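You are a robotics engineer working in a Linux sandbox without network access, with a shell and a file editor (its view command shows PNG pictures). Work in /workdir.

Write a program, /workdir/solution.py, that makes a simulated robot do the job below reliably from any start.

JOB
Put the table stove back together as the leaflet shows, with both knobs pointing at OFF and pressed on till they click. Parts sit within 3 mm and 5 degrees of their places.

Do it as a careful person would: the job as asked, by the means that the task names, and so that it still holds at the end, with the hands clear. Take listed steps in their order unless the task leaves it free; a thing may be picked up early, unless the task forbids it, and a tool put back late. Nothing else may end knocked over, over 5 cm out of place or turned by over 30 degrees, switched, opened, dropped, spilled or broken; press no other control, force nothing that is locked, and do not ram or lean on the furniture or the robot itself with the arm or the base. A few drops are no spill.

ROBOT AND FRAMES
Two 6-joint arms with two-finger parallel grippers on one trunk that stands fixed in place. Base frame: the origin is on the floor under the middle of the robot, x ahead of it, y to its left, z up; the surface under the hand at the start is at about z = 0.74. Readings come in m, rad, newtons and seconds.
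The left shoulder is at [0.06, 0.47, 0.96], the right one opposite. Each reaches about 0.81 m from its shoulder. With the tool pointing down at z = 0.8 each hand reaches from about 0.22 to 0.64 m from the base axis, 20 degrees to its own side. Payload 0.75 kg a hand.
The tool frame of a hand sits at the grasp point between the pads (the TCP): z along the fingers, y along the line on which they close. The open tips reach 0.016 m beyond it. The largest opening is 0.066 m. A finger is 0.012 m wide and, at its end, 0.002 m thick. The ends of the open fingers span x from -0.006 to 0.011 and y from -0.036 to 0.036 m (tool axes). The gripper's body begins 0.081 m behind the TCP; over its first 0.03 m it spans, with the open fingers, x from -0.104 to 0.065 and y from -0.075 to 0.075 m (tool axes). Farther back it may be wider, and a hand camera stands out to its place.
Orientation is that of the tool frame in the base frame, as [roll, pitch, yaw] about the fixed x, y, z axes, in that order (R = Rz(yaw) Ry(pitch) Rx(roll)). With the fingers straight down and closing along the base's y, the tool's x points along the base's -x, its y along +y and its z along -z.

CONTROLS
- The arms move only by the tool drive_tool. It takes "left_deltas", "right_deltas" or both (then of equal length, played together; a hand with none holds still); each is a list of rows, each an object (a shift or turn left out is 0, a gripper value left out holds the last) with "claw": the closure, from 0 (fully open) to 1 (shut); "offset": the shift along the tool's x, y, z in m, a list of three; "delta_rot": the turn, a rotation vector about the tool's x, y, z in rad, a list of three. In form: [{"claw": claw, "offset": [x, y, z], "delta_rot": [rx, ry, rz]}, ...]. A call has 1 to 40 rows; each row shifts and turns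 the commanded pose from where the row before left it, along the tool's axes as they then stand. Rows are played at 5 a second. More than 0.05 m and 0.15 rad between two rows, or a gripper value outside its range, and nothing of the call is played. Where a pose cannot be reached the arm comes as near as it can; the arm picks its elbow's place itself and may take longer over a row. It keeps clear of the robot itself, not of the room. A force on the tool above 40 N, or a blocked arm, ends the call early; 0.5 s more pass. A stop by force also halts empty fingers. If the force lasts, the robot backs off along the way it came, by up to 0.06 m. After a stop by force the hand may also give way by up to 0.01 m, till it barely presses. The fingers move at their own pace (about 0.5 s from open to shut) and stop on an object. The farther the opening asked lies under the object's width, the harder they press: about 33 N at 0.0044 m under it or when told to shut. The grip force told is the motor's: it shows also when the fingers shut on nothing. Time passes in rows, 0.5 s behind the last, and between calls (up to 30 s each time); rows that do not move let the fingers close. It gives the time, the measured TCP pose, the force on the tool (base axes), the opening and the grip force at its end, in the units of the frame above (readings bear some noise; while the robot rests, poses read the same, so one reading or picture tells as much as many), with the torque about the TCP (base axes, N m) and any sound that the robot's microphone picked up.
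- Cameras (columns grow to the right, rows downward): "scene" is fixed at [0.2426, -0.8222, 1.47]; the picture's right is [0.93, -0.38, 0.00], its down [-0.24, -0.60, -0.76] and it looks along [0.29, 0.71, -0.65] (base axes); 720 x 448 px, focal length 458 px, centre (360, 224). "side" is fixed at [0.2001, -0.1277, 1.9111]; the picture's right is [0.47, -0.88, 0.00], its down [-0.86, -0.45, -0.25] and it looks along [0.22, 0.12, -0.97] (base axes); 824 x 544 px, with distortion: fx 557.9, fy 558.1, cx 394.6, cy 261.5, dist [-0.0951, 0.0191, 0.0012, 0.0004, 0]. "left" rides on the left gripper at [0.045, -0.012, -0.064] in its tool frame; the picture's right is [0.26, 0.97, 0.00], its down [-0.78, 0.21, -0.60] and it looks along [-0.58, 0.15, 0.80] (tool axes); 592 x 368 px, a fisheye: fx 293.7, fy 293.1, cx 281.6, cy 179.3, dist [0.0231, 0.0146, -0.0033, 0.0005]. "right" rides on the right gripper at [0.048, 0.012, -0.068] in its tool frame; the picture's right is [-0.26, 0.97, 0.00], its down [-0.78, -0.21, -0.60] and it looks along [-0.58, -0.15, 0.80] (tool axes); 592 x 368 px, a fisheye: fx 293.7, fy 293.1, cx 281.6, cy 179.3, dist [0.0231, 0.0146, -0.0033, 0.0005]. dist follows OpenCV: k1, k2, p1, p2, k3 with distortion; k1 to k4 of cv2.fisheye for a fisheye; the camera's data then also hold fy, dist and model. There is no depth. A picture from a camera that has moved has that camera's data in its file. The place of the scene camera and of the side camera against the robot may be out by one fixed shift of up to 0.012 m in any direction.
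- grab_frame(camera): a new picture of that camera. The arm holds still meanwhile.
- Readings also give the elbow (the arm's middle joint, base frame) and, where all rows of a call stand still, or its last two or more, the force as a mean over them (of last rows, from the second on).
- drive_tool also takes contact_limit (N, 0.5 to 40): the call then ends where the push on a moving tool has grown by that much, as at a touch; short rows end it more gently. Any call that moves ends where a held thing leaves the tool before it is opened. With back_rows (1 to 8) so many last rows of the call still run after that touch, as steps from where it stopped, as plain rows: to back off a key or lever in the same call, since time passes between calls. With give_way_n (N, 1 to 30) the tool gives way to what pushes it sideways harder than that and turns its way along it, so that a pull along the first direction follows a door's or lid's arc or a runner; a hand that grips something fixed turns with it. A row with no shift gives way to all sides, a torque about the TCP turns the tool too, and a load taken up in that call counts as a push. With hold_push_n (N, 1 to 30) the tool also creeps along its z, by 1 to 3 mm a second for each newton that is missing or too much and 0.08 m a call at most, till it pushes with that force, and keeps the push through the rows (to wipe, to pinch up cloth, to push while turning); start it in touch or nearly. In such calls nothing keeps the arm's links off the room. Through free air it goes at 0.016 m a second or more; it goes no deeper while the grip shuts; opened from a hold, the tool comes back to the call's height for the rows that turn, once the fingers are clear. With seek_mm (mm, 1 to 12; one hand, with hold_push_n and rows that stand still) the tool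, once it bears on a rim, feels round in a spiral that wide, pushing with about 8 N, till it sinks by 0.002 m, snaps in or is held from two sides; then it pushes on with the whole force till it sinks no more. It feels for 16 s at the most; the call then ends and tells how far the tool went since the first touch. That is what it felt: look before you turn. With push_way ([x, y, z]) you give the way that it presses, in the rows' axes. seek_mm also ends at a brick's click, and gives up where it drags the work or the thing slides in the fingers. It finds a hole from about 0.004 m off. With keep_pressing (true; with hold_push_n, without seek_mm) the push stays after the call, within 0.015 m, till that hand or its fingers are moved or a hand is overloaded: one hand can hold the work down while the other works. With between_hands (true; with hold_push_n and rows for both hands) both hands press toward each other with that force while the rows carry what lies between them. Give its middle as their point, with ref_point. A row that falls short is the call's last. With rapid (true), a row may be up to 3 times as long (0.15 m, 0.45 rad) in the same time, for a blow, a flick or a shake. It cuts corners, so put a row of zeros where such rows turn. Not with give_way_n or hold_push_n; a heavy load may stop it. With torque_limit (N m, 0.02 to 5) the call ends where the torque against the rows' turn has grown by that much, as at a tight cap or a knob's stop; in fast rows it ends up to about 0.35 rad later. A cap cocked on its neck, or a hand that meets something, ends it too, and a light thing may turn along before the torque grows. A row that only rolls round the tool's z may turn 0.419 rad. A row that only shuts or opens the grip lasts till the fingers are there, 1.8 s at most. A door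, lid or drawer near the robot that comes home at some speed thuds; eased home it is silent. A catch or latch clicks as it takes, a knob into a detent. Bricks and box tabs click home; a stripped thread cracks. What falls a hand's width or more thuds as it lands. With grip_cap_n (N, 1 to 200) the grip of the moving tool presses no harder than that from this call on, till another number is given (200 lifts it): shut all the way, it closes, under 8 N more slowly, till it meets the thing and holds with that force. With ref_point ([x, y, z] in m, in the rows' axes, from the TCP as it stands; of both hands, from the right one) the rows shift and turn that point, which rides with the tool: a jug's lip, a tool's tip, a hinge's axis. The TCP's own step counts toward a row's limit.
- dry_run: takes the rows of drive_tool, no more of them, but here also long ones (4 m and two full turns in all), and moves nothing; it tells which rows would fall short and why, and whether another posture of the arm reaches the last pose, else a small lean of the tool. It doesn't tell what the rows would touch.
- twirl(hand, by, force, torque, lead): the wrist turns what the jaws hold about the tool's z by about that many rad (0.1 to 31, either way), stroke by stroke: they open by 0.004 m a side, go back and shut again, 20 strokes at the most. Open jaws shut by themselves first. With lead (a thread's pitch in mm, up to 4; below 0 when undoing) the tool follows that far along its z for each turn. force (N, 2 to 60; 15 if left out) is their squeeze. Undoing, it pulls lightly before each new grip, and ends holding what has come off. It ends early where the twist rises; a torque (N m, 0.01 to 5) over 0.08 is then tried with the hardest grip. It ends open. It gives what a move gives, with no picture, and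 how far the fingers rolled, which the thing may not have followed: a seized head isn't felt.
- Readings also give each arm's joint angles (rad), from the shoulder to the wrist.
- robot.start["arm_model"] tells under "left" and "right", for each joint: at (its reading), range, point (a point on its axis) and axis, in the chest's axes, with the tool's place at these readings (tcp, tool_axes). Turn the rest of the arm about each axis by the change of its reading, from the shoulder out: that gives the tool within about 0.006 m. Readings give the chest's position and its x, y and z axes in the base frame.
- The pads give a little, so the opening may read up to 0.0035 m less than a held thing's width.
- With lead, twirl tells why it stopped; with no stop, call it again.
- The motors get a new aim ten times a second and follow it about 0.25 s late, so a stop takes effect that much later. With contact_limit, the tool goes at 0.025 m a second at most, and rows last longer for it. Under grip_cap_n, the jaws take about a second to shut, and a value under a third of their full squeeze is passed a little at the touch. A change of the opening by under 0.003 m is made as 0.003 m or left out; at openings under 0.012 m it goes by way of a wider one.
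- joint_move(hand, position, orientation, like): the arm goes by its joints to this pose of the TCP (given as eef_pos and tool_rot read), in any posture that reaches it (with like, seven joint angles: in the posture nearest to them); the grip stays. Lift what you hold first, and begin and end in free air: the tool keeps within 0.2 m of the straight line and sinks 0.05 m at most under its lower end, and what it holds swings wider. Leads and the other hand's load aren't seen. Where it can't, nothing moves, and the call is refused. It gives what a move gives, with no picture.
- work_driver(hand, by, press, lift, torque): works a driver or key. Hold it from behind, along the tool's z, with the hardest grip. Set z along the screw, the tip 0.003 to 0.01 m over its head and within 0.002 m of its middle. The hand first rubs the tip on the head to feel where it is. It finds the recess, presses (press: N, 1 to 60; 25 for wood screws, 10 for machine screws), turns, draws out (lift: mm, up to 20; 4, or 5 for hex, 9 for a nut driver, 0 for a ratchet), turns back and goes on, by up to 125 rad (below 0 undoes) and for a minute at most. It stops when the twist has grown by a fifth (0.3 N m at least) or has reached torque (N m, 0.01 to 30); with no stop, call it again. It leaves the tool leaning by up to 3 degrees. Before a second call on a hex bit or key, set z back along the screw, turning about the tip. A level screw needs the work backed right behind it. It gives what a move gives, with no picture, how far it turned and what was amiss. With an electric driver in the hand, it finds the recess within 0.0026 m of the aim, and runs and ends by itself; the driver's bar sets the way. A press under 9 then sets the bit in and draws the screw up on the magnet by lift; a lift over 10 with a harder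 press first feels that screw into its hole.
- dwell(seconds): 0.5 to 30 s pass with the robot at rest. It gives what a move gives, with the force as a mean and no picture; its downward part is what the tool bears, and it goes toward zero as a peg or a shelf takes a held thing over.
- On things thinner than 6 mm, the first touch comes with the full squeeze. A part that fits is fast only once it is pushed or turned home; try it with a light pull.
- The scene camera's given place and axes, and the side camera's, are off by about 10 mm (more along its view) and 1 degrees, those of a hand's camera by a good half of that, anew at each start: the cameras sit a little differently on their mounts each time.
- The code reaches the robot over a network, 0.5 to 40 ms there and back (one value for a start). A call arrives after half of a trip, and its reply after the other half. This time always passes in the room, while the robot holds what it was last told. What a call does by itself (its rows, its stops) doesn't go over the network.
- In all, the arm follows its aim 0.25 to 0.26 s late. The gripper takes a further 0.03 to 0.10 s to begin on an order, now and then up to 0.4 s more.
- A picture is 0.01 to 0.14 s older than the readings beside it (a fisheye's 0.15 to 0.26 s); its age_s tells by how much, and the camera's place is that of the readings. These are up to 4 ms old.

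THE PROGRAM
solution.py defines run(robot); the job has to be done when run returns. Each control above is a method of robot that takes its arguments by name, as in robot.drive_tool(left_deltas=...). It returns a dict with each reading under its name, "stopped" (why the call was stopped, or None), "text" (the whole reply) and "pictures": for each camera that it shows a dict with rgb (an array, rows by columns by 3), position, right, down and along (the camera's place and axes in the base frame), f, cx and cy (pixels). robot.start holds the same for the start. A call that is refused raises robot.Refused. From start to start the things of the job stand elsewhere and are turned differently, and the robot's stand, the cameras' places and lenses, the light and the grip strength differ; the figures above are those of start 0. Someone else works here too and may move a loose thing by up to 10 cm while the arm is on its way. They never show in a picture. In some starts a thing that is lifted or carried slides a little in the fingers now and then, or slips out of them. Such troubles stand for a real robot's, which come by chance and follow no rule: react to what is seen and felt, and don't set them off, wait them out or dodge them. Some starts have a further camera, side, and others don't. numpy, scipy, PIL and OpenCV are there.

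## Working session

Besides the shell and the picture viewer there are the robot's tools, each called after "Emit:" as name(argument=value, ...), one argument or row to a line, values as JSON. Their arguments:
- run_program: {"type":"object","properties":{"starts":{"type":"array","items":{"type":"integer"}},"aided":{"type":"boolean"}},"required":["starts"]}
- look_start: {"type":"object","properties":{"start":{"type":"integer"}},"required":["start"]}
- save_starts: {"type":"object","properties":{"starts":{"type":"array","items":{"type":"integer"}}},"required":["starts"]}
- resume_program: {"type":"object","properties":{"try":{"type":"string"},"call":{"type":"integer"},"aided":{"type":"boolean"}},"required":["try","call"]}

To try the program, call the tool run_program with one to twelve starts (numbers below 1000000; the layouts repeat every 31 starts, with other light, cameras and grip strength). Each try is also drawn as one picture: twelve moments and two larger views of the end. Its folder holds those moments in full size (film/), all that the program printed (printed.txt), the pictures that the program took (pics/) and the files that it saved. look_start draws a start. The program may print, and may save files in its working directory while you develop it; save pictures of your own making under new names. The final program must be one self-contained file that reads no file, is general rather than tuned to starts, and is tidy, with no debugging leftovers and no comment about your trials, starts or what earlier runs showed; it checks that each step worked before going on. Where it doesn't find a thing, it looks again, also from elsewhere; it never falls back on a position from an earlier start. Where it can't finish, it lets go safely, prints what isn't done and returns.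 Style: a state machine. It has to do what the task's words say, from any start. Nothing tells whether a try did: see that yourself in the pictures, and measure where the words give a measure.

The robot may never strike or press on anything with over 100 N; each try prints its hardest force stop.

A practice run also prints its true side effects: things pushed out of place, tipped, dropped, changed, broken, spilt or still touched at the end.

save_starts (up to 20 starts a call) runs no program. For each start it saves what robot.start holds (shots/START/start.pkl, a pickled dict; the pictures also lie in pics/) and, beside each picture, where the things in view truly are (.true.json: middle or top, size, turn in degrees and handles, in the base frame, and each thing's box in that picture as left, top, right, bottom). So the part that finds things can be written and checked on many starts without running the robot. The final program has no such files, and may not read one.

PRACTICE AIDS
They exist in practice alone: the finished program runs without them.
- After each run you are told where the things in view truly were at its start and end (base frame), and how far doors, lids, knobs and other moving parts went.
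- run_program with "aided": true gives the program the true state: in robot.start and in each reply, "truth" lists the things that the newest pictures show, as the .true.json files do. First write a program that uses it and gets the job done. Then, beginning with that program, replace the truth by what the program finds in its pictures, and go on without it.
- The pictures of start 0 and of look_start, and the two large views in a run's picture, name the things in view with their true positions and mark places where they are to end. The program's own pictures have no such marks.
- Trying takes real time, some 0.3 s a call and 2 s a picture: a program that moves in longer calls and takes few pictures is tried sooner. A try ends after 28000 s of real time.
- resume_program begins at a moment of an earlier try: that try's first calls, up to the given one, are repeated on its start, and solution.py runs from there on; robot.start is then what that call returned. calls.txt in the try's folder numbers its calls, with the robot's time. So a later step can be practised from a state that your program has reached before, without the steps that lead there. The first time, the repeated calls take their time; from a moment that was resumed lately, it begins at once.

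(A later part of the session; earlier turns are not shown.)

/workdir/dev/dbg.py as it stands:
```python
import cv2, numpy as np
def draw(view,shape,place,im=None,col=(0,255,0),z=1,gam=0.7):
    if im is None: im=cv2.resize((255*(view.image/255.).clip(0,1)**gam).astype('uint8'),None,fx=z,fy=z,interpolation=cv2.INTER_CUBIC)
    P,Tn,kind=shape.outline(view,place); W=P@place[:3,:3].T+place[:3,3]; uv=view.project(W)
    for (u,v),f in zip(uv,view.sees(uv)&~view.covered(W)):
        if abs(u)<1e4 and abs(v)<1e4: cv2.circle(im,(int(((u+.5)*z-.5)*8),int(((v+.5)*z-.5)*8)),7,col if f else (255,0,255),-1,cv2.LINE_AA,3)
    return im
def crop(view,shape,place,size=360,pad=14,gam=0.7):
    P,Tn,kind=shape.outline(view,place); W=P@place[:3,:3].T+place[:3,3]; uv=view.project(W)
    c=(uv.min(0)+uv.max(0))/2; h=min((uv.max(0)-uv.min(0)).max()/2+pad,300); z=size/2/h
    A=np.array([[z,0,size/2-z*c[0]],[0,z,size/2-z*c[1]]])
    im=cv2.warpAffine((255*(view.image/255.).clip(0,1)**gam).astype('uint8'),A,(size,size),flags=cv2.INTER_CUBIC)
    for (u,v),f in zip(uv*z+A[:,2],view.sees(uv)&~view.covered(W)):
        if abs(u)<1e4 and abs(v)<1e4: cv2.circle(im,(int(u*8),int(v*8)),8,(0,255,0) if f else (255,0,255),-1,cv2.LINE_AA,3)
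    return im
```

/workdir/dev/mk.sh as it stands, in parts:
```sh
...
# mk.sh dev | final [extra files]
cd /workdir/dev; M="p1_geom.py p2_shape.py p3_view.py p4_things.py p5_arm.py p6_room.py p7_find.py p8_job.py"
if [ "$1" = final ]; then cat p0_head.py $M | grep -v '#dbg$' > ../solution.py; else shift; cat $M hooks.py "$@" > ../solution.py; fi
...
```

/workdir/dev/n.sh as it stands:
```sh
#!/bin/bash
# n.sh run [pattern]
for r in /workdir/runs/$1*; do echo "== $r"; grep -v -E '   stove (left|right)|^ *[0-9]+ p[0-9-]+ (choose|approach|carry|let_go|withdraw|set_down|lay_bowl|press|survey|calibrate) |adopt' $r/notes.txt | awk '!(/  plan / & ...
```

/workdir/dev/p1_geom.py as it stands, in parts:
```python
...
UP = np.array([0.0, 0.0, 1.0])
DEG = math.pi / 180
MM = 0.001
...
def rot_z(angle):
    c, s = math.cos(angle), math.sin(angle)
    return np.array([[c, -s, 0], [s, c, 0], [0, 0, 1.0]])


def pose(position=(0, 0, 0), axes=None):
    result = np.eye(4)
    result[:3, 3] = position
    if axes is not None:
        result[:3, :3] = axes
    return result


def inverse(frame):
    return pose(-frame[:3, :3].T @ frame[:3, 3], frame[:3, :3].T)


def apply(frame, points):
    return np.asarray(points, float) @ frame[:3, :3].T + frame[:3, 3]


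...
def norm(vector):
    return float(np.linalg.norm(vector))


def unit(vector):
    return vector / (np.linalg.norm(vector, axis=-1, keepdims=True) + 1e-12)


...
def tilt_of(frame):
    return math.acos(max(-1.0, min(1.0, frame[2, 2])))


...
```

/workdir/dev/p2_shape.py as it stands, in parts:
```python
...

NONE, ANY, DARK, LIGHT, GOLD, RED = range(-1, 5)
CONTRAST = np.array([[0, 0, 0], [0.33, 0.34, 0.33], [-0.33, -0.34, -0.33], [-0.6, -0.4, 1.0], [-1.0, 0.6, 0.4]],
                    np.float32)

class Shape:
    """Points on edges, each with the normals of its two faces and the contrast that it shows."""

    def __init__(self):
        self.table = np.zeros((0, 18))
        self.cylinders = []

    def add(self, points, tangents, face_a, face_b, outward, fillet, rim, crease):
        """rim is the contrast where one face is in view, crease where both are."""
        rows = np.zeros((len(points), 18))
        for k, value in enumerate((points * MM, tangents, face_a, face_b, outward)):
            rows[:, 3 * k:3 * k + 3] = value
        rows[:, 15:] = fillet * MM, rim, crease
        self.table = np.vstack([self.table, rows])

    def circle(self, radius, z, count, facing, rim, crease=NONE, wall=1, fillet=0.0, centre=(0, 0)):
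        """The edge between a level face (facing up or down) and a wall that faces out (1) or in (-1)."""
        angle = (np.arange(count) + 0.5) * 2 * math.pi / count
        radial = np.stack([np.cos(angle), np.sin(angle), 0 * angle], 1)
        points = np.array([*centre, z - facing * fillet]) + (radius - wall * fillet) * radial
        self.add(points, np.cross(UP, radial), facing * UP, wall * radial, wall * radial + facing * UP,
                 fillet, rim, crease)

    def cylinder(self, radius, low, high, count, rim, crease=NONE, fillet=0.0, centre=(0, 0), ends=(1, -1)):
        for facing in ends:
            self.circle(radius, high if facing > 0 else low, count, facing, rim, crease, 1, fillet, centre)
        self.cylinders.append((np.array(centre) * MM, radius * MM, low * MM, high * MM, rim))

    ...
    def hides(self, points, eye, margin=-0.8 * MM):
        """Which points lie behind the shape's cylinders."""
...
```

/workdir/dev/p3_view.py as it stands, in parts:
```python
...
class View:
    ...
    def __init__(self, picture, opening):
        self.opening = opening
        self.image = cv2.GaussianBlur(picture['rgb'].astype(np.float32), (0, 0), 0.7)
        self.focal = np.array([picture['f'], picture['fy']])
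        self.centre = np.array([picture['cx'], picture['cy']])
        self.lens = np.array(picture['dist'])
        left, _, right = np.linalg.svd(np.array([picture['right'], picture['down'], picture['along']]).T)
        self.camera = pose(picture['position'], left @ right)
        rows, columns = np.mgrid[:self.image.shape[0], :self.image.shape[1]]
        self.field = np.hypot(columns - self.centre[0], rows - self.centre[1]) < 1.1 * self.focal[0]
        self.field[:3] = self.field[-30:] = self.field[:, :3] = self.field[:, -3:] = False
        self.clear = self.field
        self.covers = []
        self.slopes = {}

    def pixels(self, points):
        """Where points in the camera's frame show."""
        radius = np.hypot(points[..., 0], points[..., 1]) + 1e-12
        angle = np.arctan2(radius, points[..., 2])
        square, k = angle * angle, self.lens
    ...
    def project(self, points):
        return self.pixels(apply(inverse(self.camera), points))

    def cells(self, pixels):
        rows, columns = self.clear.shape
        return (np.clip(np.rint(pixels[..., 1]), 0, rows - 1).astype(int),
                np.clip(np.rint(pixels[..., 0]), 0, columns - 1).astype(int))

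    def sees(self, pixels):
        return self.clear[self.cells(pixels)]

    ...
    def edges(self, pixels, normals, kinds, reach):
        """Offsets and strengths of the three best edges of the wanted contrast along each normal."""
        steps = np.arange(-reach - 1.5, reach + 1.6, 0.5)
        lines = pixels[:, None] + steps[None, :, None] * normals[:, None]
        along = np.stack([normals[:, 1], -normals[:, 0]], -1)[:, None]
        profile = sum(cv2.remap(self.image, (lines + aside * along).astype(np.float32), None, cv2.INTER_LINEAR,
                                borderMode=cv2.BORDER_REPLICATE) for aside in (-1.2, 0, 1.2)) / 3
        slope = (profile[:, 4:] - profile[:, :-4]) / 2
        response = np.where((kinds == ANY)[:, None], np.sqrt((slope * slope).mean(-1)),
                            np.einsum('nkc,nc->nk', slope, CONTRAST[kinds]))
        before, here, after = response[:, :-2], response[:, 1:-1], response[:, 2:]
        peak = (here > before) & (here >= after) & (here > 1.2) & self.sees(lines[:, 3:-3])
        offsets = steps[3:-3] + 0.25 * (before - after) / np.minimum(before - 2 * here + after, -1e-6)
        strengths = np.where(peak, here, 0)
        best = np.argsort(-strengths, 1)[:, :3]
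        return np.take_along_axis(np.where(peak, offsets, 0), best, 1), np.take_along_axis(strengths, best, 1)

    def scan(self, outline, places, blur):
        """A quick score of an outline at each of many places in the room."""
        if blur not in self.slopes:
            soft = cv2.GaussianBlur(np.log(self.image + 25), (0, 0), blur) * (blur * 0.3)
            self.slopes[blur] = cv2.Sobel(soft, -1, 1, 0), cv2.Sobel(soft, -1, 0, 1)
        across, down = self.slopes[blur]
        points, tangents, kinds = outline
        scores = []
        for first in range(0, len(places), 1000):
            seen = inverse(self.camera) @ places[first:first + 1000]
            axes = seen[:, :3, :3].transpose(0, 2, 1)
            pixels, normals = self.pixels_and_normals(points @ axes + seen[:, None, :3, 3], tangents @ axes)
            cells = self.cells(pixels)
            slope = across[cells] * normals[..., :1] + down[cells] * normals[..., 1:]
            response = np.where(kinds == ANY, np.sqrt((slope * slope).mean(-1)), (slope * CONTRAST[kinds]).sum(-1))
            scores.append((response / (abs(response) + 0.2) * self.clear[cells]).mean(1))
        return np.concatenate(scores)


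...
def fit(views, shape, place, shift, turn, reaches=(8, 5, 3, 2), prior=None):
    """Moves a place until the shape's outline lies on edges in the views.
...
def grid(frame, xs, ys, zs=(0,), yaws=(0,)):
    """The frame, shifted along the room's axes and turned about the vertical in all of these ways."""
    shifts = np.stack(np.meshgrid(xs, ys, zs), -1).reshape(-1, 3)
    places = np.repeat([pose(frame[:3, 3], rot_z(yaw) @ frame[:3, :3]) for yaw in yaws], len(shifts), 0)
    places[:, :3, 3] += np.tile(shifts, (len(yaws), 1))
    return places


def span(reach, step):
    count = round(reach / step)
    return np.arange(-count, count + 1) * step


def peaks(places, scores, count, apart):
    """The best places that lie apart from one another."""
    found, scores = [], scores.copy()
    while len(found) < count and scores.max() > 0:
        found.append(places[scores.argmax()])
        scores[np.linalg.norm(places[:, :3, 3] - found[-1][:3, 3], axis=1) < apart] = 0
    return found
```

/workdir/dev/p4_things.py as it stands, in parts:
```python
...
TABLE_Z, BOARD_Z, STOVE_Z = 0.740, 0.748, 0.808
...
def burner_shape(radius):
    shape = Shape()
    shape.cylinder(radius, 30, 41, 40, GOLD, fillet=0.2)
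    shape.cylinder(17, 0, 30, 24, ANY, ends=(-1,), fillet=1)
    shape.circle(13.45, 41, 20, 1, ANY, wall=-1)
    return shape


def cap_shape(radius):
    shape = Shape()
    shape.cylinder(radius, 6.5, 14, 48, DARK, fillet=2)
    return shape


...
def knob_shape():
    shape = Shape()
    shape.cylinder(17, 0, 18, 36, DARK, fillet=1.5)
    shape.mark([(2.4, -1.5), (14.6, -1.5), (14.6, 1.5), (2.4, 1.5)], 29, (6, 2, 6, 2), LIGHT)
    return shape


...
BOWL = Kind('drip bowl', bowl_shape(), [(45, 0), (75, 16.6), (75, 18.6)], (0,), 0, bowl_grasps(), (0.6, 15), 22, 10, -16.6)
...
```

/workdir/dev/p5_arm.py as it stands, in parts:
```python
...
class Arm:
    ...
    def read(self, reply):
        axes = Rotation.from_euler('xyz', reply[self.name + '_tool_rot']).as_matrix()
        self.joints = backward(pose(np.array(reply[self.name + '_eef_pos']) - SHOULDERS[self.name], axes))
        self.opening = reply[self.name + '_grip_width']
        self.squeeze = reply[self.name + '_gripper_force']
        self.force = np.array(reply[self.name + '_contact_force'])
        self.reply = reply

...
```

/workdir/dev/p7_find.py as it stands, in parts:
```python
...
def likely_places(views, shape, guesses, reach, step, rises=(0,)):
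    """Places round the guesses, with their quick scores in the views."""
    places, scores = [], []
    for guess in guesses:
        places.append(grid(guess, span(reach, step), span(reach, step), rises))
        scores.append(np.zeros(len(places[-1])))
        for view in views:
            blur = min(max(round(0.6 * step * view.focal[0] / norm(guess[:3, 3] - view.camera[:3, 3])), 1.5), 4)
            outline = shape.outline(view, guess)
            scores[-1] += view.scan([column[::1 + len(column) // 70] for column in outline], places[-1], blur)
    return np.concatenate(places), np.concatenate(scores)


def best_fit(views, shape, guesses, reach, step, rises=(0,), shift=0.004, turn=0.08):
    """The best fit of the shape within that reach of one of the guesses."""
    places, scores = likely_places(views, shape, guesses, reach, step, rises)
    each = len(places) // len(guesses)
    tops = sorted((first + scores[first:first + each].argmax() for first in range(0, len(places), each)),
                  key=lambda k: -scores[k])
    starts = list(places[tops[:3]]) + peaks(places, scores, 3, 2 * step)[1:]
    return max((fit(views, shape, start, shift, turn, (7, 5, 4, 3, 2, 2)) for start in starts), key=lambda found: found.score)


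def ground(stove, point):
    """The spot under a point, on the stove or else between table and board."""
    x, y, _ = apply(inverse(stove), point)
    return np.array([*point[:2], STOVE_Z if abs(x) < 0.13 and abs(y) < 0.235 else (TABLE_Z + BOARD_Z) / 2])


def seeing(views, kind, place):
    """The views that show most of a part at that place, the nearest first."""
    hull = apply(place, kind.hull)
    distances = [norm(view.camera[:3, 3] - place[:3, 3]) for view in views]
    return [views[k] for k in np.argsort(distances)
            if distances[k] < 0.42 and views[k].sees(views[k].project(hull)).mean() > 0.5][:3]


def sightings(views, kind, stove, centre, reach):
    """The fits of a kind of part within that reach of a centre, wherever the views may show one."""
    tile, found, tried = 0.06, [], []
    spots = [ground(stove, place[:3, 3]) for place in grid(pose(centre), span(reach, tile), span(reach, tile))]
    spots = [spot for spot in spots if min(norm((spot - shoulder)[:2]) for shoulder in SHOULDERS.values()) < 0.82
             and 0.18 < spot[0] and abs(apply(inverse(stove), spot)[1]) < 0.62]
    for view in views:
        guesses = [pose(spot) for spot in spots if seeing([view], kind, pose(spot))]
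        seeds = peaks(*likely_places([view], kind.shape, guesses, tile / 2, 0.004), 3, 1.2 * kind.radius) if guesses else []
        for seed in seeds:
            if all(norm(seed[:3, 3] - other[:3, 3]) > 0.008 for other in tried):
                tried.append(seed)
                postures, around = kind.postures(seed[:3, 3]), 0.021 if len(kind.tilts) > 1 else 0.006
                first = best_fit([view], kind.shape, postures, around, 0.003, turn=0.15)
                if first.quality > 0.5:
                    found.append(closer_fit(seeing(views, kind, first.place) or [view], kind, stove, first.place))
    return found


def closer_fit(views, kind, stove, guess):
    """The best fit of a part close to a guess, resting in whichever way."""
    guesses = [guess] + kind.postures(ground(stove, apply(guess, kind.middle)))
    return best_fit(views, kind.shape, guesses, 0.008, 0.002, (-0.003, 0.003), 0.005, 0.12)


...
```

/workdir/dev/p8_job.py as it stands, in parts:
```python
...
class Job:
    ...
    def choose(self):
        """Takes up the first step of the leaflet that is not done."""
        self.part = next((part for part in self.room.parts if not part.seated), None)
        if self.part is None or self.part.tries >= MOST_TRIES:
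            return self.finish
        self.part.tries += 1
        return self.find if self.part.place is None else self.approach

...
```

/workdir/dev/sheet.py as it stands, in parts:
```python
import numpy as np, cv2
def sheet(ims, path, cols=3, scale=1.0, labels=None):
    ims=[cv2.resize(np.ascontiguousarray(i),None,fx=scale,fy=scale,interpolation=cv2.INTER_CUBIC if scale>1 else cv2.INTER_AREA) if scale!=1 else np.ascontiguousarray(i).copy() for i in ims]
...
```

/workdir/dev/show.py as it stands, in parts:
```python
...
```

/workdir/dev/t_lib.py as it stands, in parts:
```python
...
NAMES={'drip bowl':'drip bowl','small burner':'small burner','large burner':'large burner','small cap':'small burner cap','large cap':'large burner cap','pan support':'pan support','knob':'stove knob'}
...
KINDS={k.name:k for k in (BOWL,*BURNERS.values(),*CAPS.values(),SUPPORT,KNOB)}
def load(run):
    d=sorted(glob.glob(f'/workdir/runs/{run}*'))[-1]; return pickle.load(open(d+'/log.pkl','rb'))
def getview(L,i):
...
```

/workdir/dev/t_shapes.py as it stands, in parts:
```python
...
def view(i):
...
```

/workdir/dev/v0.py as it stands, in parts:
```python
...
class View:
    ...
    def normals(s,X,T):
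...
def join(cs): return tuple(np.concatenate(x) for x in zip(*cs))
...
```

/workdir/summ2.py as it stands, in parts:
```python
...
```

View /tmp/a.png

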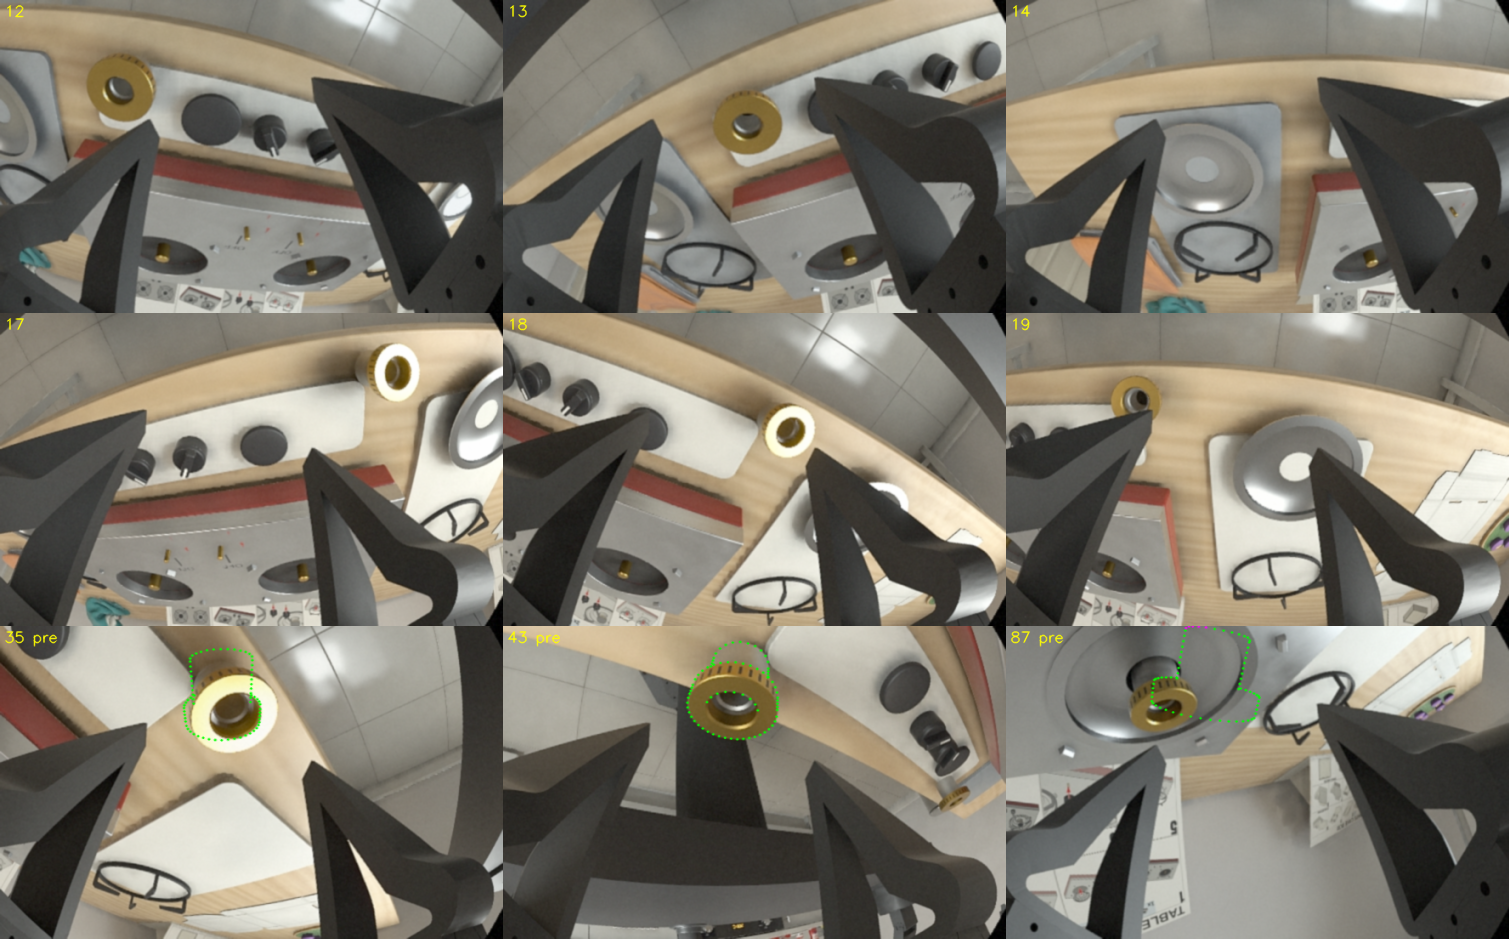

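```bash
cd /workdir/dev; cat >> t_lib.py <<'E'
def true_parts(L,i):
    """(kind, place, tilt) in the program's frame for the things in picture i (tilt direction unknown)"""
    T=L['pics'][i]['truth'] or []; st=[t for e in L['pics'] if e['truth'] for t in e['truth'] if t['name']=='table stove'][0]
    W=L['stove']@inverse(pose([st['centre'][0]+.0005,st['centre'][1],STOVE_Z],rot_z((st['yaw']+90)*DEG))); inv={v:k for k,v in NAMES.items()}
    return [(KINDS[inv[t['name']]],apply(W,t['centre']),t) for t in T if t['name'] in inv]
E
cat > t2.py <<'E'
exec(open('/workdir/dev/t_lib.py').read())
for run in sorted(glob.glob('runs/02[01]_start*')):
    L=pickle.load(open(run+'/log.pkl','rb')); acc={}
    for i in range(12,22):
        v=getview(L,i); ref=np.percentile(v.image[v.clear].mean(-1),70)
        for k,c,t in true_parts(L,i):
            if k.radius>.04 or t['tilt']>5: continue
            r={'b':.019,'c':.012,'k':.011}[k.name.split()[-1][0]]; z={'b':.0205,'c':.007,'k':.0035}[k.name.split()[-1][0]]
            p=np.array([c+[r*math.cos(a),r*math.sin(a),z] for a in range(12)]); px=v.project(p)
            if v.sees(px).all() and norm(c-v.camera[:3,3])<.4:
                col=np.median(v.image[v.cells(px)],0); acc.setdefault(k.name.split()[-1],[]).append(((col[0]-col[2])/(col[0]+col[2]),col.mean()/ref,col.mean()))
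        p=apply(L['stove'],[[-.26,y,-.068] for y in np.linspace(-.3,.3,20)]); px=v.project(p); ok=v.sees(px)
        if ok.sum()>4: col=np.median(v.image[v.cells(px[ok])],0); acc.setdefault('wood',[]).append(((col[0]-col[2])/(col[0]+col[2]),col.mean()/ref,col.mean()))
    print(run[5:],' | '.join(f'{n} s{a[:,0].min():.2f}-{a[:,0].max():.2f} v{a[:,1].min():.2f}-{a[:,1].max():.2f}' for n,a in ((n,np.array(a)) for n,a in sorted(acc.items()))))
E
python t2.py; python - <<'E'
import cv2,glob,sys
sys.path.insert(0,'/workdir/dev')
from sheet import sheet
fs=[f'/workdir/shots/{s}/pics/000_right.png' for s in range(0,30)]
ims=[cv2.imread(f)[...,::-1] for f in fs]
sheet(ims,'/tmp/a.png',cols=6,scale=.45,labels=list(range(30)))
E
ls /workdir/shots | wc -l
```

```text
020_start0 burner s0.48-0.59 v0.55-1.23 | cap s-0.01-0.07 v0.30-0.33 | knob s-0.01-0.08 v0.20-0.33 | wood s0.19-0.26 v0.92-1.53
020_start3 burner s0.46-0.53 v0.39-0.82 | cap s0.01-0.01 v0.29-0.29 | knob s-0.03-0.02 v0.19-0.29 | wood s0.19-0.22 v0.74-1.23
021_start1 burner s0.51-0.53 v0.55-0.96 | cap s-0.00-0.09 v0.30-0.33 | knob s0.02-0.11 v0.22-0.24 | wood s0.20-0.28 v0.95-1.16
021_start17 burner s0.57-0.57 v0.55-0.58 | cap s0.00-0.03 v0.30-0.30 | knob s-0.01-0.06 v0.17-0.25 | wood s0.16-0.31 v0.71-1.31
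021_start2 cap s-0.01--0.01 v0.30-0.30 | knob s-0.04-0.00 v0.22-0.24 | wood s0.18-0.22 v0.99-1.20
021_start5 burner s0.54-0.54 v0.49-0.52 | cap s-0.00-0.02 v0.28-0.34 | knob s0.01-0.02 v0.20-0.27 | wood s0.22-0.25 v0.93-1.13
31
```

View /tmp/a.png

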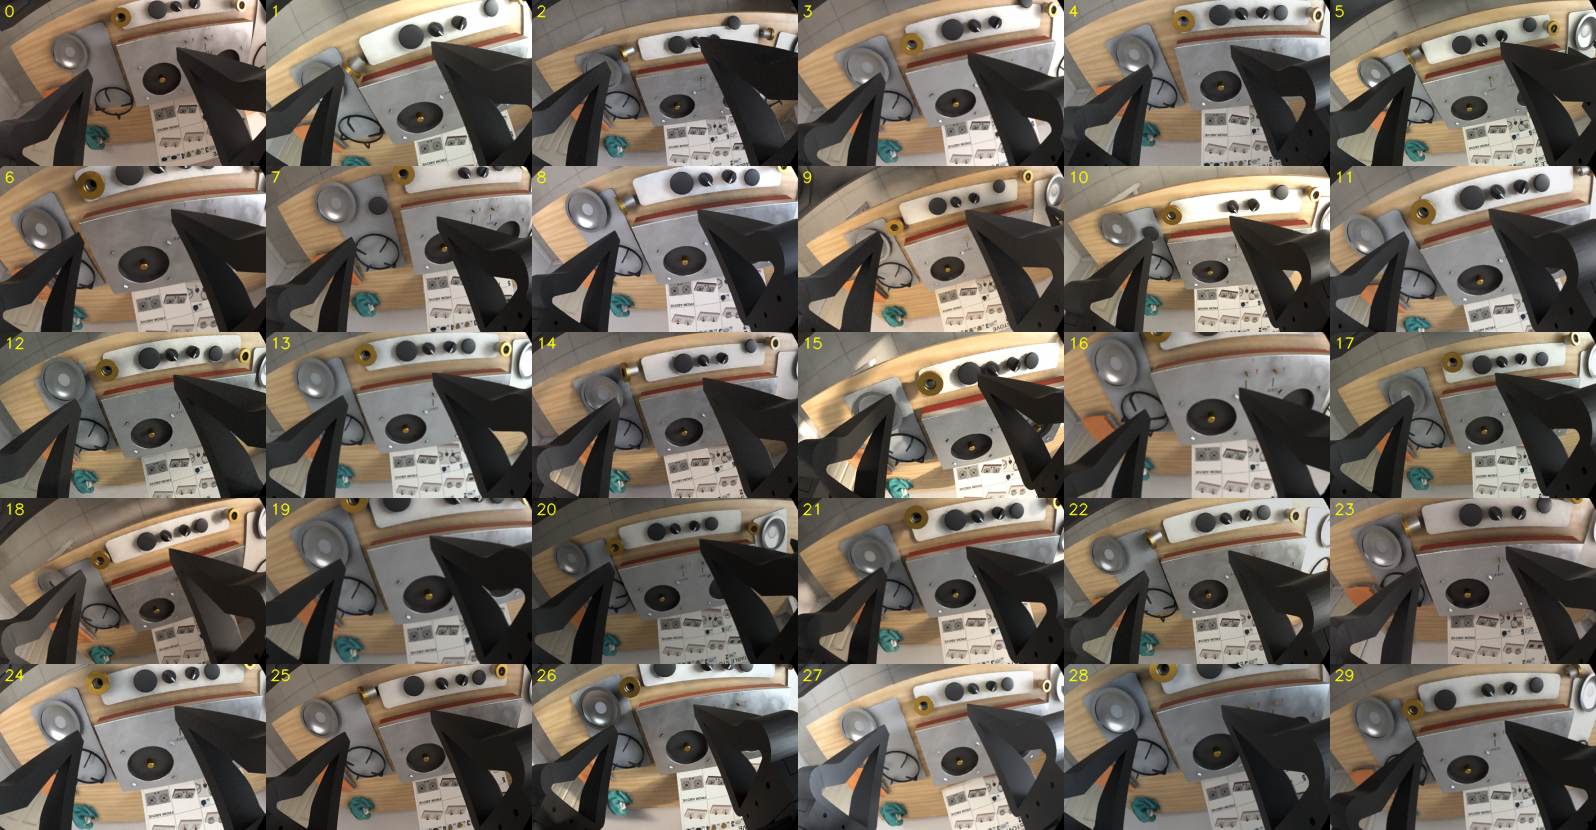

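```bash
cd /workdir/dev; python - <<'E'
s=open('p2_shape.py').read()
old=s[s.index("NONE, ANY, DARK"):s.index("class Shape:")]
new='''NONE, ANY, DARK, LIGHT, BRASS = range(-1, 4)


def contrast(slopes, kinds):
    """How well changes of colour across edges, inward, suit their kinds. Brass is yellow, or else it glares."""
    brighter = slopes.mean(-1)
    brass = np.maximum(slopes @ np.float32([0.6, 0.4, -1]), 0.7 * brighter)
    return np.choose(kinds, [np.sqrt((slopes * slopes).mean(-1)), -brighter, brighter, brass])


'''
s=s.replace(old,new)
s=s.replace('''        self.cylinders = []

''','''        self.cylinders = []
        self.colour, self.surface, self.normals = None, np.zeros((0, 3)), np.zeros((0, 3))

    def paint(self, colour, rings):
        """Rings (radius, z, rise of the normal) of points on the surface that show a colour."""
        spokes = [(rot_z(k * math.pi / 4)[:, 0], *ring) for ring in rings for k in range(8)]
        self.colour = colour
        self.surface = np.array([radius * out + z * UP for out, radius, z, _ in spokes]) * MM
        self.normals = np.array([rise * UP if rise else out for out, _, _, rise in spokes])

    def painted(self, view, place):
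        """The coloured points that face the camera."""
        eye = apply(inverse(place), view.camera[:3, 3])
        return self.surface[((unit(eye - self.surface) * self.normals).sum(1) > 0.3) & ~self.hides(self.surface, eye)]

''',1)
open('p2_shape.py','w').write(s)
s=open('p3_view.py').read()
s=s.replace('''        self.covers = []
        self.slopes = {}
''','''        self.covers = []
        self.slopes = {}
        red, green, blue = np.moveaxis(self.image, -1, 0)
        warmth, brightness = (red - blue) / (red + blue + 1), self.image.mean(-1)
        self.colours = {BRASS: np.maximum(warmth > 0.37, 0.6 * ((red > 230) & (green > 205))),
                        DARK: (warmth < 0.3) & (brightness < 0.8 * np.percentile(brightness[self.field], 80))}
''')
s=s.replace('''        slope = (profile[:, 4:] - profile[:, :-4]) / 2
        response = np.where((kinds == ANY)[:, None], np.sqrt((slope * slope).mean(-1)),
                            np.einsum('nkc,nc->nk', slope, CONTRAST[kinds]))
''','''        response = contrast((profile[:, :-4] - profile[:, 4:]) / 2, kinds[:, None])
''')
s=s.replace('''            slope = across[cells] * normals[..., :1] + down[cells] * normals[..., 1:]
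            response = np.where(kinds == ANY, np.sqrt((slope * slope).mean(-1)), (slope * CONTRAST[kinds]).sum(-1))
''','''            response = contrast(-across[cells] * normals[..., :1] - down[cells] * normals[..., 1:], kinds)
''')
s=s.replace('''    def scan(self, outline, places, blur):''','''    def tint(self, shape, places):
        """At each of the places, which differ by shifts alone: how far the shape's surface shows its colour."""
        points = shape.painted(self, places[0])
        if not len(points):
            return np.ones(len(places))
        cells = self.cells(self.project(points @ places[0, :3, :3].T + places[:, None, :3, 3]))
        clear = self.clear[cells]
        return np.minimum(((self.colours[shape.colour][cells] * clear).sum(1) + 0.3) / (0.6 * clear.sum(1) + 0.6), 1)

    def scan(self, outline, places, blur):''')
open('p3_view.py','w').write(s)
s=open('p4_things.py').read()
s=s.replace('GOLD','BRASS')
s=s.replace('''    shape.circle(13.45, 41, 20, 1, ANY, wall=-1)
''','''    shape.circle(13.45, 41, 20, 1, ANY, wall=-1)
    shape.paint(BRASS, [((radius + 13.45) / 2, 41, 1), (radius, 35.5, 0), ((radius + 17) / 2, 30, -1)])
''')
s=s.replace('''    shape.cylinder(radius, 6.5, 14, 48, DARK, fillet=2)
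''','''    shape.cylinder(radius, 6.5, 14, 48, DARK, fillet=2)
    shape.paint(DARK, [(8, 14, 1), (radius - 4, 14, 1), (radius - 4, 6.5, -1)])
''')
s=s.replace('''29, (6, 2, 6, 2), LIGHT)
''','''29, (6, 2, 6, 2), LIGHT)
    shape.paint(DARK, [(12, 18, 1), (17, 9, 0)])
''')
open('p4_things.py','w').write(s)
s=open('p7_find.py').read()
s=s.replace('''            scores[-1] += view.scan([column[::1 + len(column) // 70] for column in outline], places[-1], blur)
''','''            outline = [column[::1 + len(column) // 70] for column in outline]
            scores[-1] += view.scan(outline, places[-1], blur) * view.tint(shape, places[-1])
''')
s=s.replace('''    return max((fit(views, shape, start, shift, turn, (7, 5, 4, 3, 2, 2)) for start in starts), key=lambda found: found.score)
''','''    fits = [fit(views, shape, start, shift, turn, (7, 5, 4, 3, 2, 2)) for start in starts]
    for found in fits:
        found.score *= np.mean([view.tint(shape, found.place[None]) for view in views])
    return max(fits, key=lambda found: found.score)
''')
open('p7_find.py','w').write(s)
E
cat > t_sur.py <<'E'
exec(open('/workdir/dev/t_lib.py').read())
from multiprocessing import Pool
def one(run):
    cv2.setNumThreads(1); t0=time.time()
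    L=pickle.load(open(run+'/log.pkl','rb')); n=[int(l.split()[1][1:]) for l in L['lines'] if ' survey ' in l or ' choose ' in l][:2]
    idx=range(n[0]+1,n[1]+1); views=[getview(L,i) for i in idx]; tp={}
    for i in idx:
        for k,c,t in true_parts(L,i): tp[(k.name,round(c[1],2))]=(k,c,t)
    o=run[5:]; 
    for kind in KINDS.values():
        fs=sorted(sightings(views,kind,L['stove'],L['stove'][:3,3],.6),key=lambda f:-f.score); o+=f' |{kind.name[0]}{kind.name.split()[-1][:2]}'
        good=set()
        for k,c,t in tp.values():
            if k is kind:
                g=[f for f in fs if norm(apply(f.place,kind.middle)-c)<.009]; good|=set(g)
                o+=f' {g[0].score:.2f}({norm(apply(g[0].place,kind.middle)-c)*1000:.0f},{tilt_of(g[0].place)/DEG-t["tilt"]:.0f})' if g else ' MISS'
        bad=[f for f in fs if f not in good]
        if bad and bad[0].score>.42: o+=f' x{bad[0].score:.2f}'
    return o+f' {time.time()-t0:.0f}s'
runs=[r for a in sys.argv[1:] for r in sorted(glob.glob(f'runs/{a}*'))]
with Pool(2) as p:
    for o in p.imap(one,runs): print(o,flush=True)
E
OMP_NUM_THREADS=1 OPENBLAS_NUM_THREADS=1 python t_sur.py 020 021; cd ..; dev/n.sh 021_start2 | grep -A12 'p45 plan' | cut -c1-150;  dev/n.sh 021_start1 | grep -m1 -A8 'p25 plan' | cut -c1-150;  dev/n.sh 021_start5 | grep -m1 -A8 'p37 plan' | cut -c1-150
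```

```text
020_start0 |dbo 0.86(2,0) 0.84(1,0) x0.52 |sbu 0.76(1,1) x0.48 |lbu 0.70(1,1) x0.53 |sca 0.86(1,2) x0.69 |lca 0.72(2,1) x0.74 |psu 0.79(0,0) 0.75(1,0) |kkn 0.83(1,2) 0.68(1,2) x0.46 46s
020_start3 |dbo 0.86(2,1) 0.79(2,0) x0.45 |sbu 0.71(0,1) |lbu 0.70(2,1) |sca 0.89(1,3) x0.75 |lca 0.78(1,1) x0.51 |psu 0.81(1,0) 0.82(1,0) |kkn 0.82(1,3) 0.74(1,2) x0.44 50s
021_start1 |dbo 0.82(1,1) MISS x0.48 |sbu 0.67(1,1) x0.47 |lbu 0.73(1,0) |sca 0.90(3,3) x0.75 |lca 0.69(2,0) x0.55 |psu 0.79(1,1) 0.79(2,0) |kkn 0.78(1,4) 0.75(1,3) x0.46 43s
021_start17 |dbo 0.68(4,1) 0.78(2,0) x0.47 |sbu 0.60(1,2) |lbu 0.74(1,2) |sca 0.78(2,1) x0.70 |lca 0.70(3,1) x0.66 |psu 0.81(3,0) 0.79(1,0) |kkn 0.73(2,2) 0.66(1,6) 44s
021_start2 |dbo 0.81(1,1) 0.78(2,0) x0.42 |sbu 0.66(1,-0) x0.47 |lbu 0.70(1,0) x0.47 |sca 0.83(2,4) x0.75 |lca 0.72(1,3) x0.72 |psu 0.82(1,-0) 0.77(2,0) |kkn 0.75(1,2) 0.70(0,2) x0.50 45s
021_start5 |dbo 0.81(3,0) 0.77(1,1) x0.42 |sbu 0.63(2,1) x0.48 |lbu 0.71(1,-0) x0.45 |sca 0.72(1,2) x0.64 |lca 0.75(1,1) x0.51 |psu 0.81(2,0) 0.80(2,0) |kkn 0.79(1,2) 0.75(1,2) x0.44 45s
p45 plan right cost 0.59 lean 20>20 final True
p46 pre right large cap s0.62 q0.80/40 at [-195.1 -89.7 -54.1] tilt 1 moved [0.7 0.2 -0.6]
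p46 take right large cap
p46 miss [-0.4 -0.3 -0.1 -1.1 6. -0.8]
p46 closed 56.8 29
p46 !! right stopped in row 5 (right hand): the held thing left the tool; the commanded pose is now the measured one None
p46 recover right large cap
p46 find right large cap
p49 pre right large cap s0.61 q0.81/38 at [-194.2 -89.1 -54.1] tilt 1 moved [-0. 0.3 0.3]
p49 plan right cost 0.58 lean 20>20 final True
p49 take right large cap
p49 miss [-0.3 0.5 -0.2 -7.7 -0.8 7.7]
p49 closed 56.6 29
p25 plan right cost 0.15 lean 25>35 final True
p26 pre right drip bowl s0.80 q0.98/64 at [-139.8 -370.2 -51.5] tilt 1 moved [1.5 -0.2 -2.2]
p26 plan right cost 0.16 lean 26>35 final True
p26 take right drip bowl
p26 miss [-0.8 0.2 -0.2 2.1 -0.6 1.6]
p26 closed 11.2 28
p27 load w 5.3 q0.89/41 [-6.4 -0.1 0.4 20.6 15. 110.] TRUE [0. -0.5 1.8] tilt 26 yaw 6 z -21
p28 load w 5.3 q0.63/29 [-0. -0.3 -1.2 -3. -3. 0.] TRUE [0.3 -0.7 1.6] tilt 18 yaw -25 z 11
p28 stove q0.59/27 [-0.1 0.4 -0.9]
p37 plan left cost 0.38 lean 20>20 final True
p38 pre left small cap s0.21 q0.27/14 at [-203.7 136.2 -48.6] tilt 39 moved [9.8 8.9 4.6]
p38 find left small cap
p40 plan left cost 0.39 lean 20>20 final True
p41 pre left small cap s0.78 q1.00/52 at [-190.3 156.5 -53.7] tilt 1 moved [-0.9 0.5 0.1]
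p41 take left small cap
p41 miss [-0.3 -0.7 1.1 -1.4 0.2 8.6]
p41 closed 44.5 32
p42 load w 44.5 q0.92/36 [1. 0.2 0.4 4.6 3.6 0.] TRUE [1.6 -0.4 0.2] tilt 1 yaw 8 z -15
```

```bash
cd /workdir/dev; cat > t3.py <<'E'
exec(open('/workdir/dev/t_lib.py').read())
ims=[];lab=[]
for run,kn in (('020_start0','large cap'),('020_start3','small cap'),('021_start1/','small cap'),('021_start2','large cap'),('021_start17','small cap'),('020_start0','drip bowl')):
    L=pickle.load(open(f'runs/{run}/log.pkl','rb')); idx=range(12,22); views=[getview(L,i) for i in idx]; kind=KINDS[kn]
    tp=[c for i in idx for k,c,t in true_parts(L,i) if k is kind]
    fs=[f for f in sorted(sightings(views,kind,L['stove'],L['stove'][:3,3],.6),key=lambda f:-f.score) if min(norm(apply(f.place,kind.middle)-c) for c in tp)>.009]
    f=fs[0]; vs=seeing(views,kind,f.place); print(run,kn,f.score,len(vs),apply(inverse(L['stove'])@f.place,kind.middle)*1000,tilt_of(f.place)/DEG)
    ims.append(crop(vs[0],kind.shape,f.place,250,40)); lab.append(kn)
L=pickle.load(open(f'runs/021_start1/log.pkl','rb'))
for i in (14,15): ims.append(cv2.resize(getview(L,i).image.astype('uint8'),(250,156))); lab.append(i)
sheet(ims,'/tmp/a.png',cols=4,labels=lab)
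E
python t3.py; python show.py 021_start1/ 14 15 16 2>&1 | tail -1; cp /tmp/a.png /tmp/b.png; python t3.py >/dev/null
```

```text
020_start0 large cap 0.7384615384615385 1 [ 201.8 -338.5  -51.9] 39.64971301993007
020_start3 small cap 0.7538461538461538 1 [ 96.2 495.1 -51.8] 47.6381875899619
021_start1/ small cap 0.746268656716418 1 [ 146.5 -376.6  -49.1] 41.82024132355509
021_start2 large cap 0.7164179104477612 1 [207.6 438.8 -55.3] 33.9179400994468
021_start17 small cap 0.7014925373134329 1 [ 119.4 -365.9  -49.1] 41.471125090745474
020_start0 drip bowl 0.5161290322580645 1 [ 116.4 -358.   -44.6] 7.164864965828396
NotADirectoryError: [Errno 20] Not a directory: '/workdir/runs/021_start1/solution.py/log.pkl'
```

View /tmp/a.png

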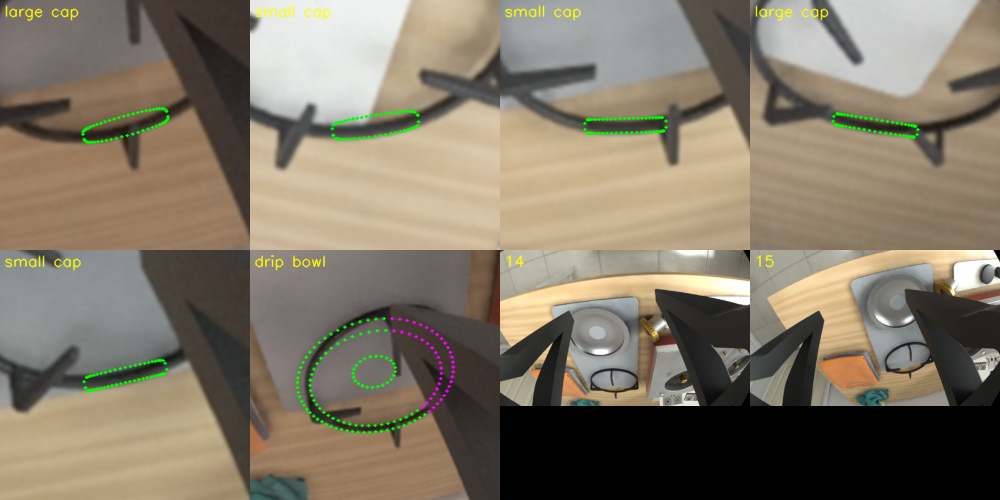

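View /tmp/b.png

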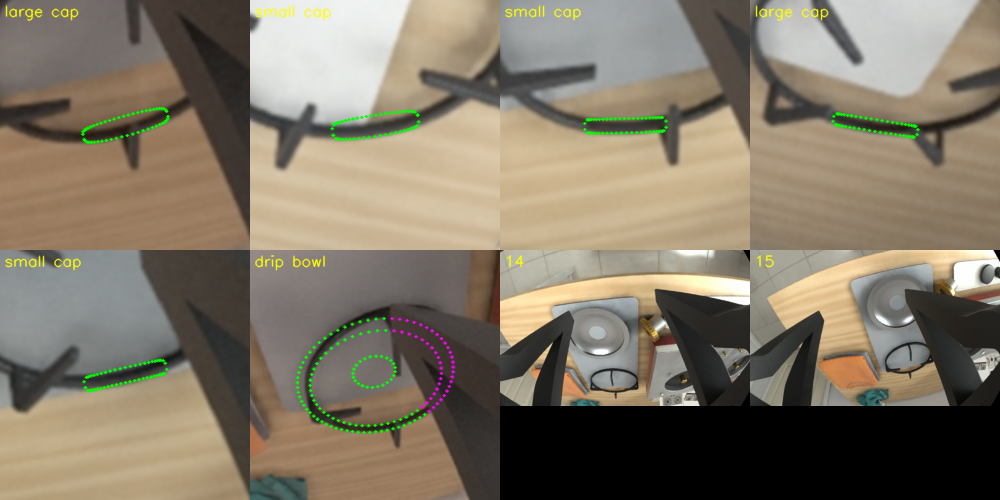

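```bash
cd /workdir/dev; python - <<'E'
s=open('p3_view.py').read()
s=s.replace('''        points = shape.painted(self, places[0])
        if not len(points):
            return np.ones(len(places))
''','''        if shape.colour is None:
            return np.ones(len(places))
        points = shape.painted(self, places[0])
''')
open('p3_view.py','w').write(s)
s=open('p7_find.py').read()
old=s[s.index("        for seed in seeds:\n"):s.index("    return found\n\n\ndef closer_fit")]
new='''        for seed in seeds:
            if all(norm((seed[:3, 3] - other.place[:3, 3])[:2]) > 0.012 or other.score < 0.6 for other in found):
                postures, around = kind.postures(seed[:3, 3]), 0.021 if len(kind.tilts) > 1 else 0.009
                first = best_fit([view], kind.shape, postures, around, 0.003, turn=0.15)
                if first.score > 0.4:
                    found.append(closer_fit(seeing(views, kind, first.place) or [view], kind, stove, first.place))
'''
s=s.replace(old,new).replace("tile, found, tried = 0.06, [], []","tile, found = 0.06, []")
open('p7_find.py','w').write(s)
s=open('t_lib.py').read()
s=s.replace("d=sorted(glob.glob(f'/workdir/runs/{run}*'))[-1]","d=f'/workdir/runs/{run}'")
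open('t_lib.py','w').write(s)
s=open('n.sh').read()
s=s.replace('/workdir/runs/$1*;','/workdir/runs/$1;')
open('n.sh','w').write(s)
E
export OMP_NUM_THREADS=1 OPENBLAS_NUM_THREADS=1; python t_sur.py 020 021
```

```text
020_start0 |dbo 0.86(2,0) 0.84(1,0) x0.52 |sbu 0.76(1,1) x0.48 |lbu 0.70(1,1) x0.53 |sca 0.86(1,2) x0.45 |lca 0.72(2,1) x0.57 |psu 0.79(0,0) 0.75(1,0) |kkn 0.83(1,2) 0.68(1,2) x0.46 47s
020_start3 |dbo 0.86(2,1) 0.79(2,0) x0.44 |sbu 0.71(0,1) |lbu 0.69(2,1) |sca 0.89(1,3) x0.51 |lca 0.78(1,1) x0.51 |psu 0.81(1,0) 0.82(1,0) |kkn 0.79(1,3) 0.74(1,2) 52s
021_start1 |dbo 0.82(1,1) MISS x0.48 |sbu 0.69(2,1) x0.47 |lbu 0.74(1,0) x0.43 |sca 0.90(3,3) x0.50 |lca 0.69(2,0) x0.50 |psu 0.79(1,1) 0.79(2,0) |kkn 0.78(1,4) 0.75(1,3) x0.46 49s
021_start17 |dbo 0.68(4,1) 0.78(2,0) x0.47 |sbu 0.61(1,2) |lbu 0.74(1,2) |sca 0.78(2,1) x0.51 |lca 0.70(3,1) x0.66 |psu 0.81(3,0) 0.79(1,0) |kkn 0.73(2,2) 0.66(1,6) 45s
021_start2 |dbo 0.81(1,1) 0.78(2,0) x0.49 |sbu 0.66(1,-0) x0.47 |lbu 0.70(1,0) x0.47 |sca 0.81(1,6) x0.51 |lca 0.72(1,3) x0.56 |psu 0.82(1,-0) 0.77(2,0) |kkn 0.75(1,2) 0.70(0,2) x0.50 51s
021_start5 |dbo 0.81(3,0) 0.77(1,1) x0.50 |sbu 0.63(2,1) x0.48 |lbu 0.71(1,-0) x0.45 |sca 0.72(1,2) x0.48 |lca 0.75(1,1) x0.45 |psu 0.81(2,0) 0.80(2,0) |kkn 0.79(1,2) 0.75(1,2) x0.44 52s
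```

```bash
cd /workdir/dev; cat > t3.py <<'E'
exec(open('/workdir/dev/t_lib.py').read())
ims=[];lab=[]
L=load('021_start1'); kind=BOWL
for i in (13,14,15,16):
    v=getview(L,i); c=[c for k,c,t in true_parts(L,i) if k is kind and c[1]<0]
    if not c: continue
    P=pose(c[0]-kind.middle); f=fit([v],kind.shape,P,.004,.05)
    tile=.06; spots=[ground(L['stove'],p[:3,3]) for p in grid(pose(L['stove'][:3,3]),span(.6,tile),span(.6,tile))]
    g=[pose(s) for s in spots if seeing([v],kind,pose(s)) and s[0]>.18]
    pl,sc=likely_places([v],kind.shape,g,.03,.004); d=np.linalg.norm((pl[:,:3,3]-P[:3,3])[:,:2],axis=1)
    print(i,f.score,f.quality,'scan true',sc[d<.008].max() if (d<.008).any() else None,'max',sc.max(),[(p[:3,3]-P[:3,3])*1000 for p in peaks(pl,sc,3,.09)])
    ims.append(crop(v,kind.shape,f.place,350,20)); lab.append(i)
for run,kn in (('021_start17','large cap'),('020_start0','large cap')):
    L=pickle.load(open(f'runs/{run}/log.pkl','rb')); idx=range(12,22); views=[getview(L,i) for i in idx]; kind=KINDS[kn]
    tp=[c for i in idx for k,c,t in true_parts(L,i) if k is kind]
    fs=[f for f in sorted(sightings(views,kind,L['stove'],L['stove'][:3,3],.6),key=lambda f:-f.score) if min(norm(apply(f.place,kind.middle)-c) for c in tp)>.009]
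    f=fs[0]; vs=seeing(views,kind,f.place); print(run,kn,f.score,len(vs),apply(inverse(L['stove'])@f.place,kind.middle)*1000,tilt_of(f.place)/DEG)
    ims.append(crop(vs[0],kind.shape,f.place,350,40)); lab.append(kn)
sheet(ims,'/tmp/a.png',cols=3,labels=lab)
E
python t3.py
```

```text
13 0.5909090909090909 0.7123287671232876 scan true 0.247430411827472 max 0.3749198504478388 [array([-16.8, 178.3,  -3.7]), array([175.2,  34.3,  -3.7]), array([75.2, 46.3, -3.7])]
14 0.6408450704225352 0.7165354330708661 scan true 0.2971922169754646 max 0.38824296931733027 [array([179.2,  10.3,  -3.7]), array([83.2, 86.3, -3.7]), array([ 91.2, -21.7,  -3.7])]
15 0.7424242424242424 0.8376068376068376 scan true 0.26196731864846745 max 0.3366257849702743 [array([179.2, -49.7,  -3.7]), array([ 79.2, -33.7,  -3.7]), array([-12.8, -17.7,  -3.7])]
16 0.0 0.0 scan true None max 0.3349476134674926 [array([215.2,  -1.7,  -3.7]), array([315.2, -49.7,  -3.7]), array([ 175.2, -117.7,   -3.7])]
021_start17 large cap 0.6567164179104478 1 [-179.8   93.5  -62.1] 10.993983138808064
020_start0 large cap 0.5740740740740741 2 [-230.8  103.9  -58.9] 21.056425091487565
```

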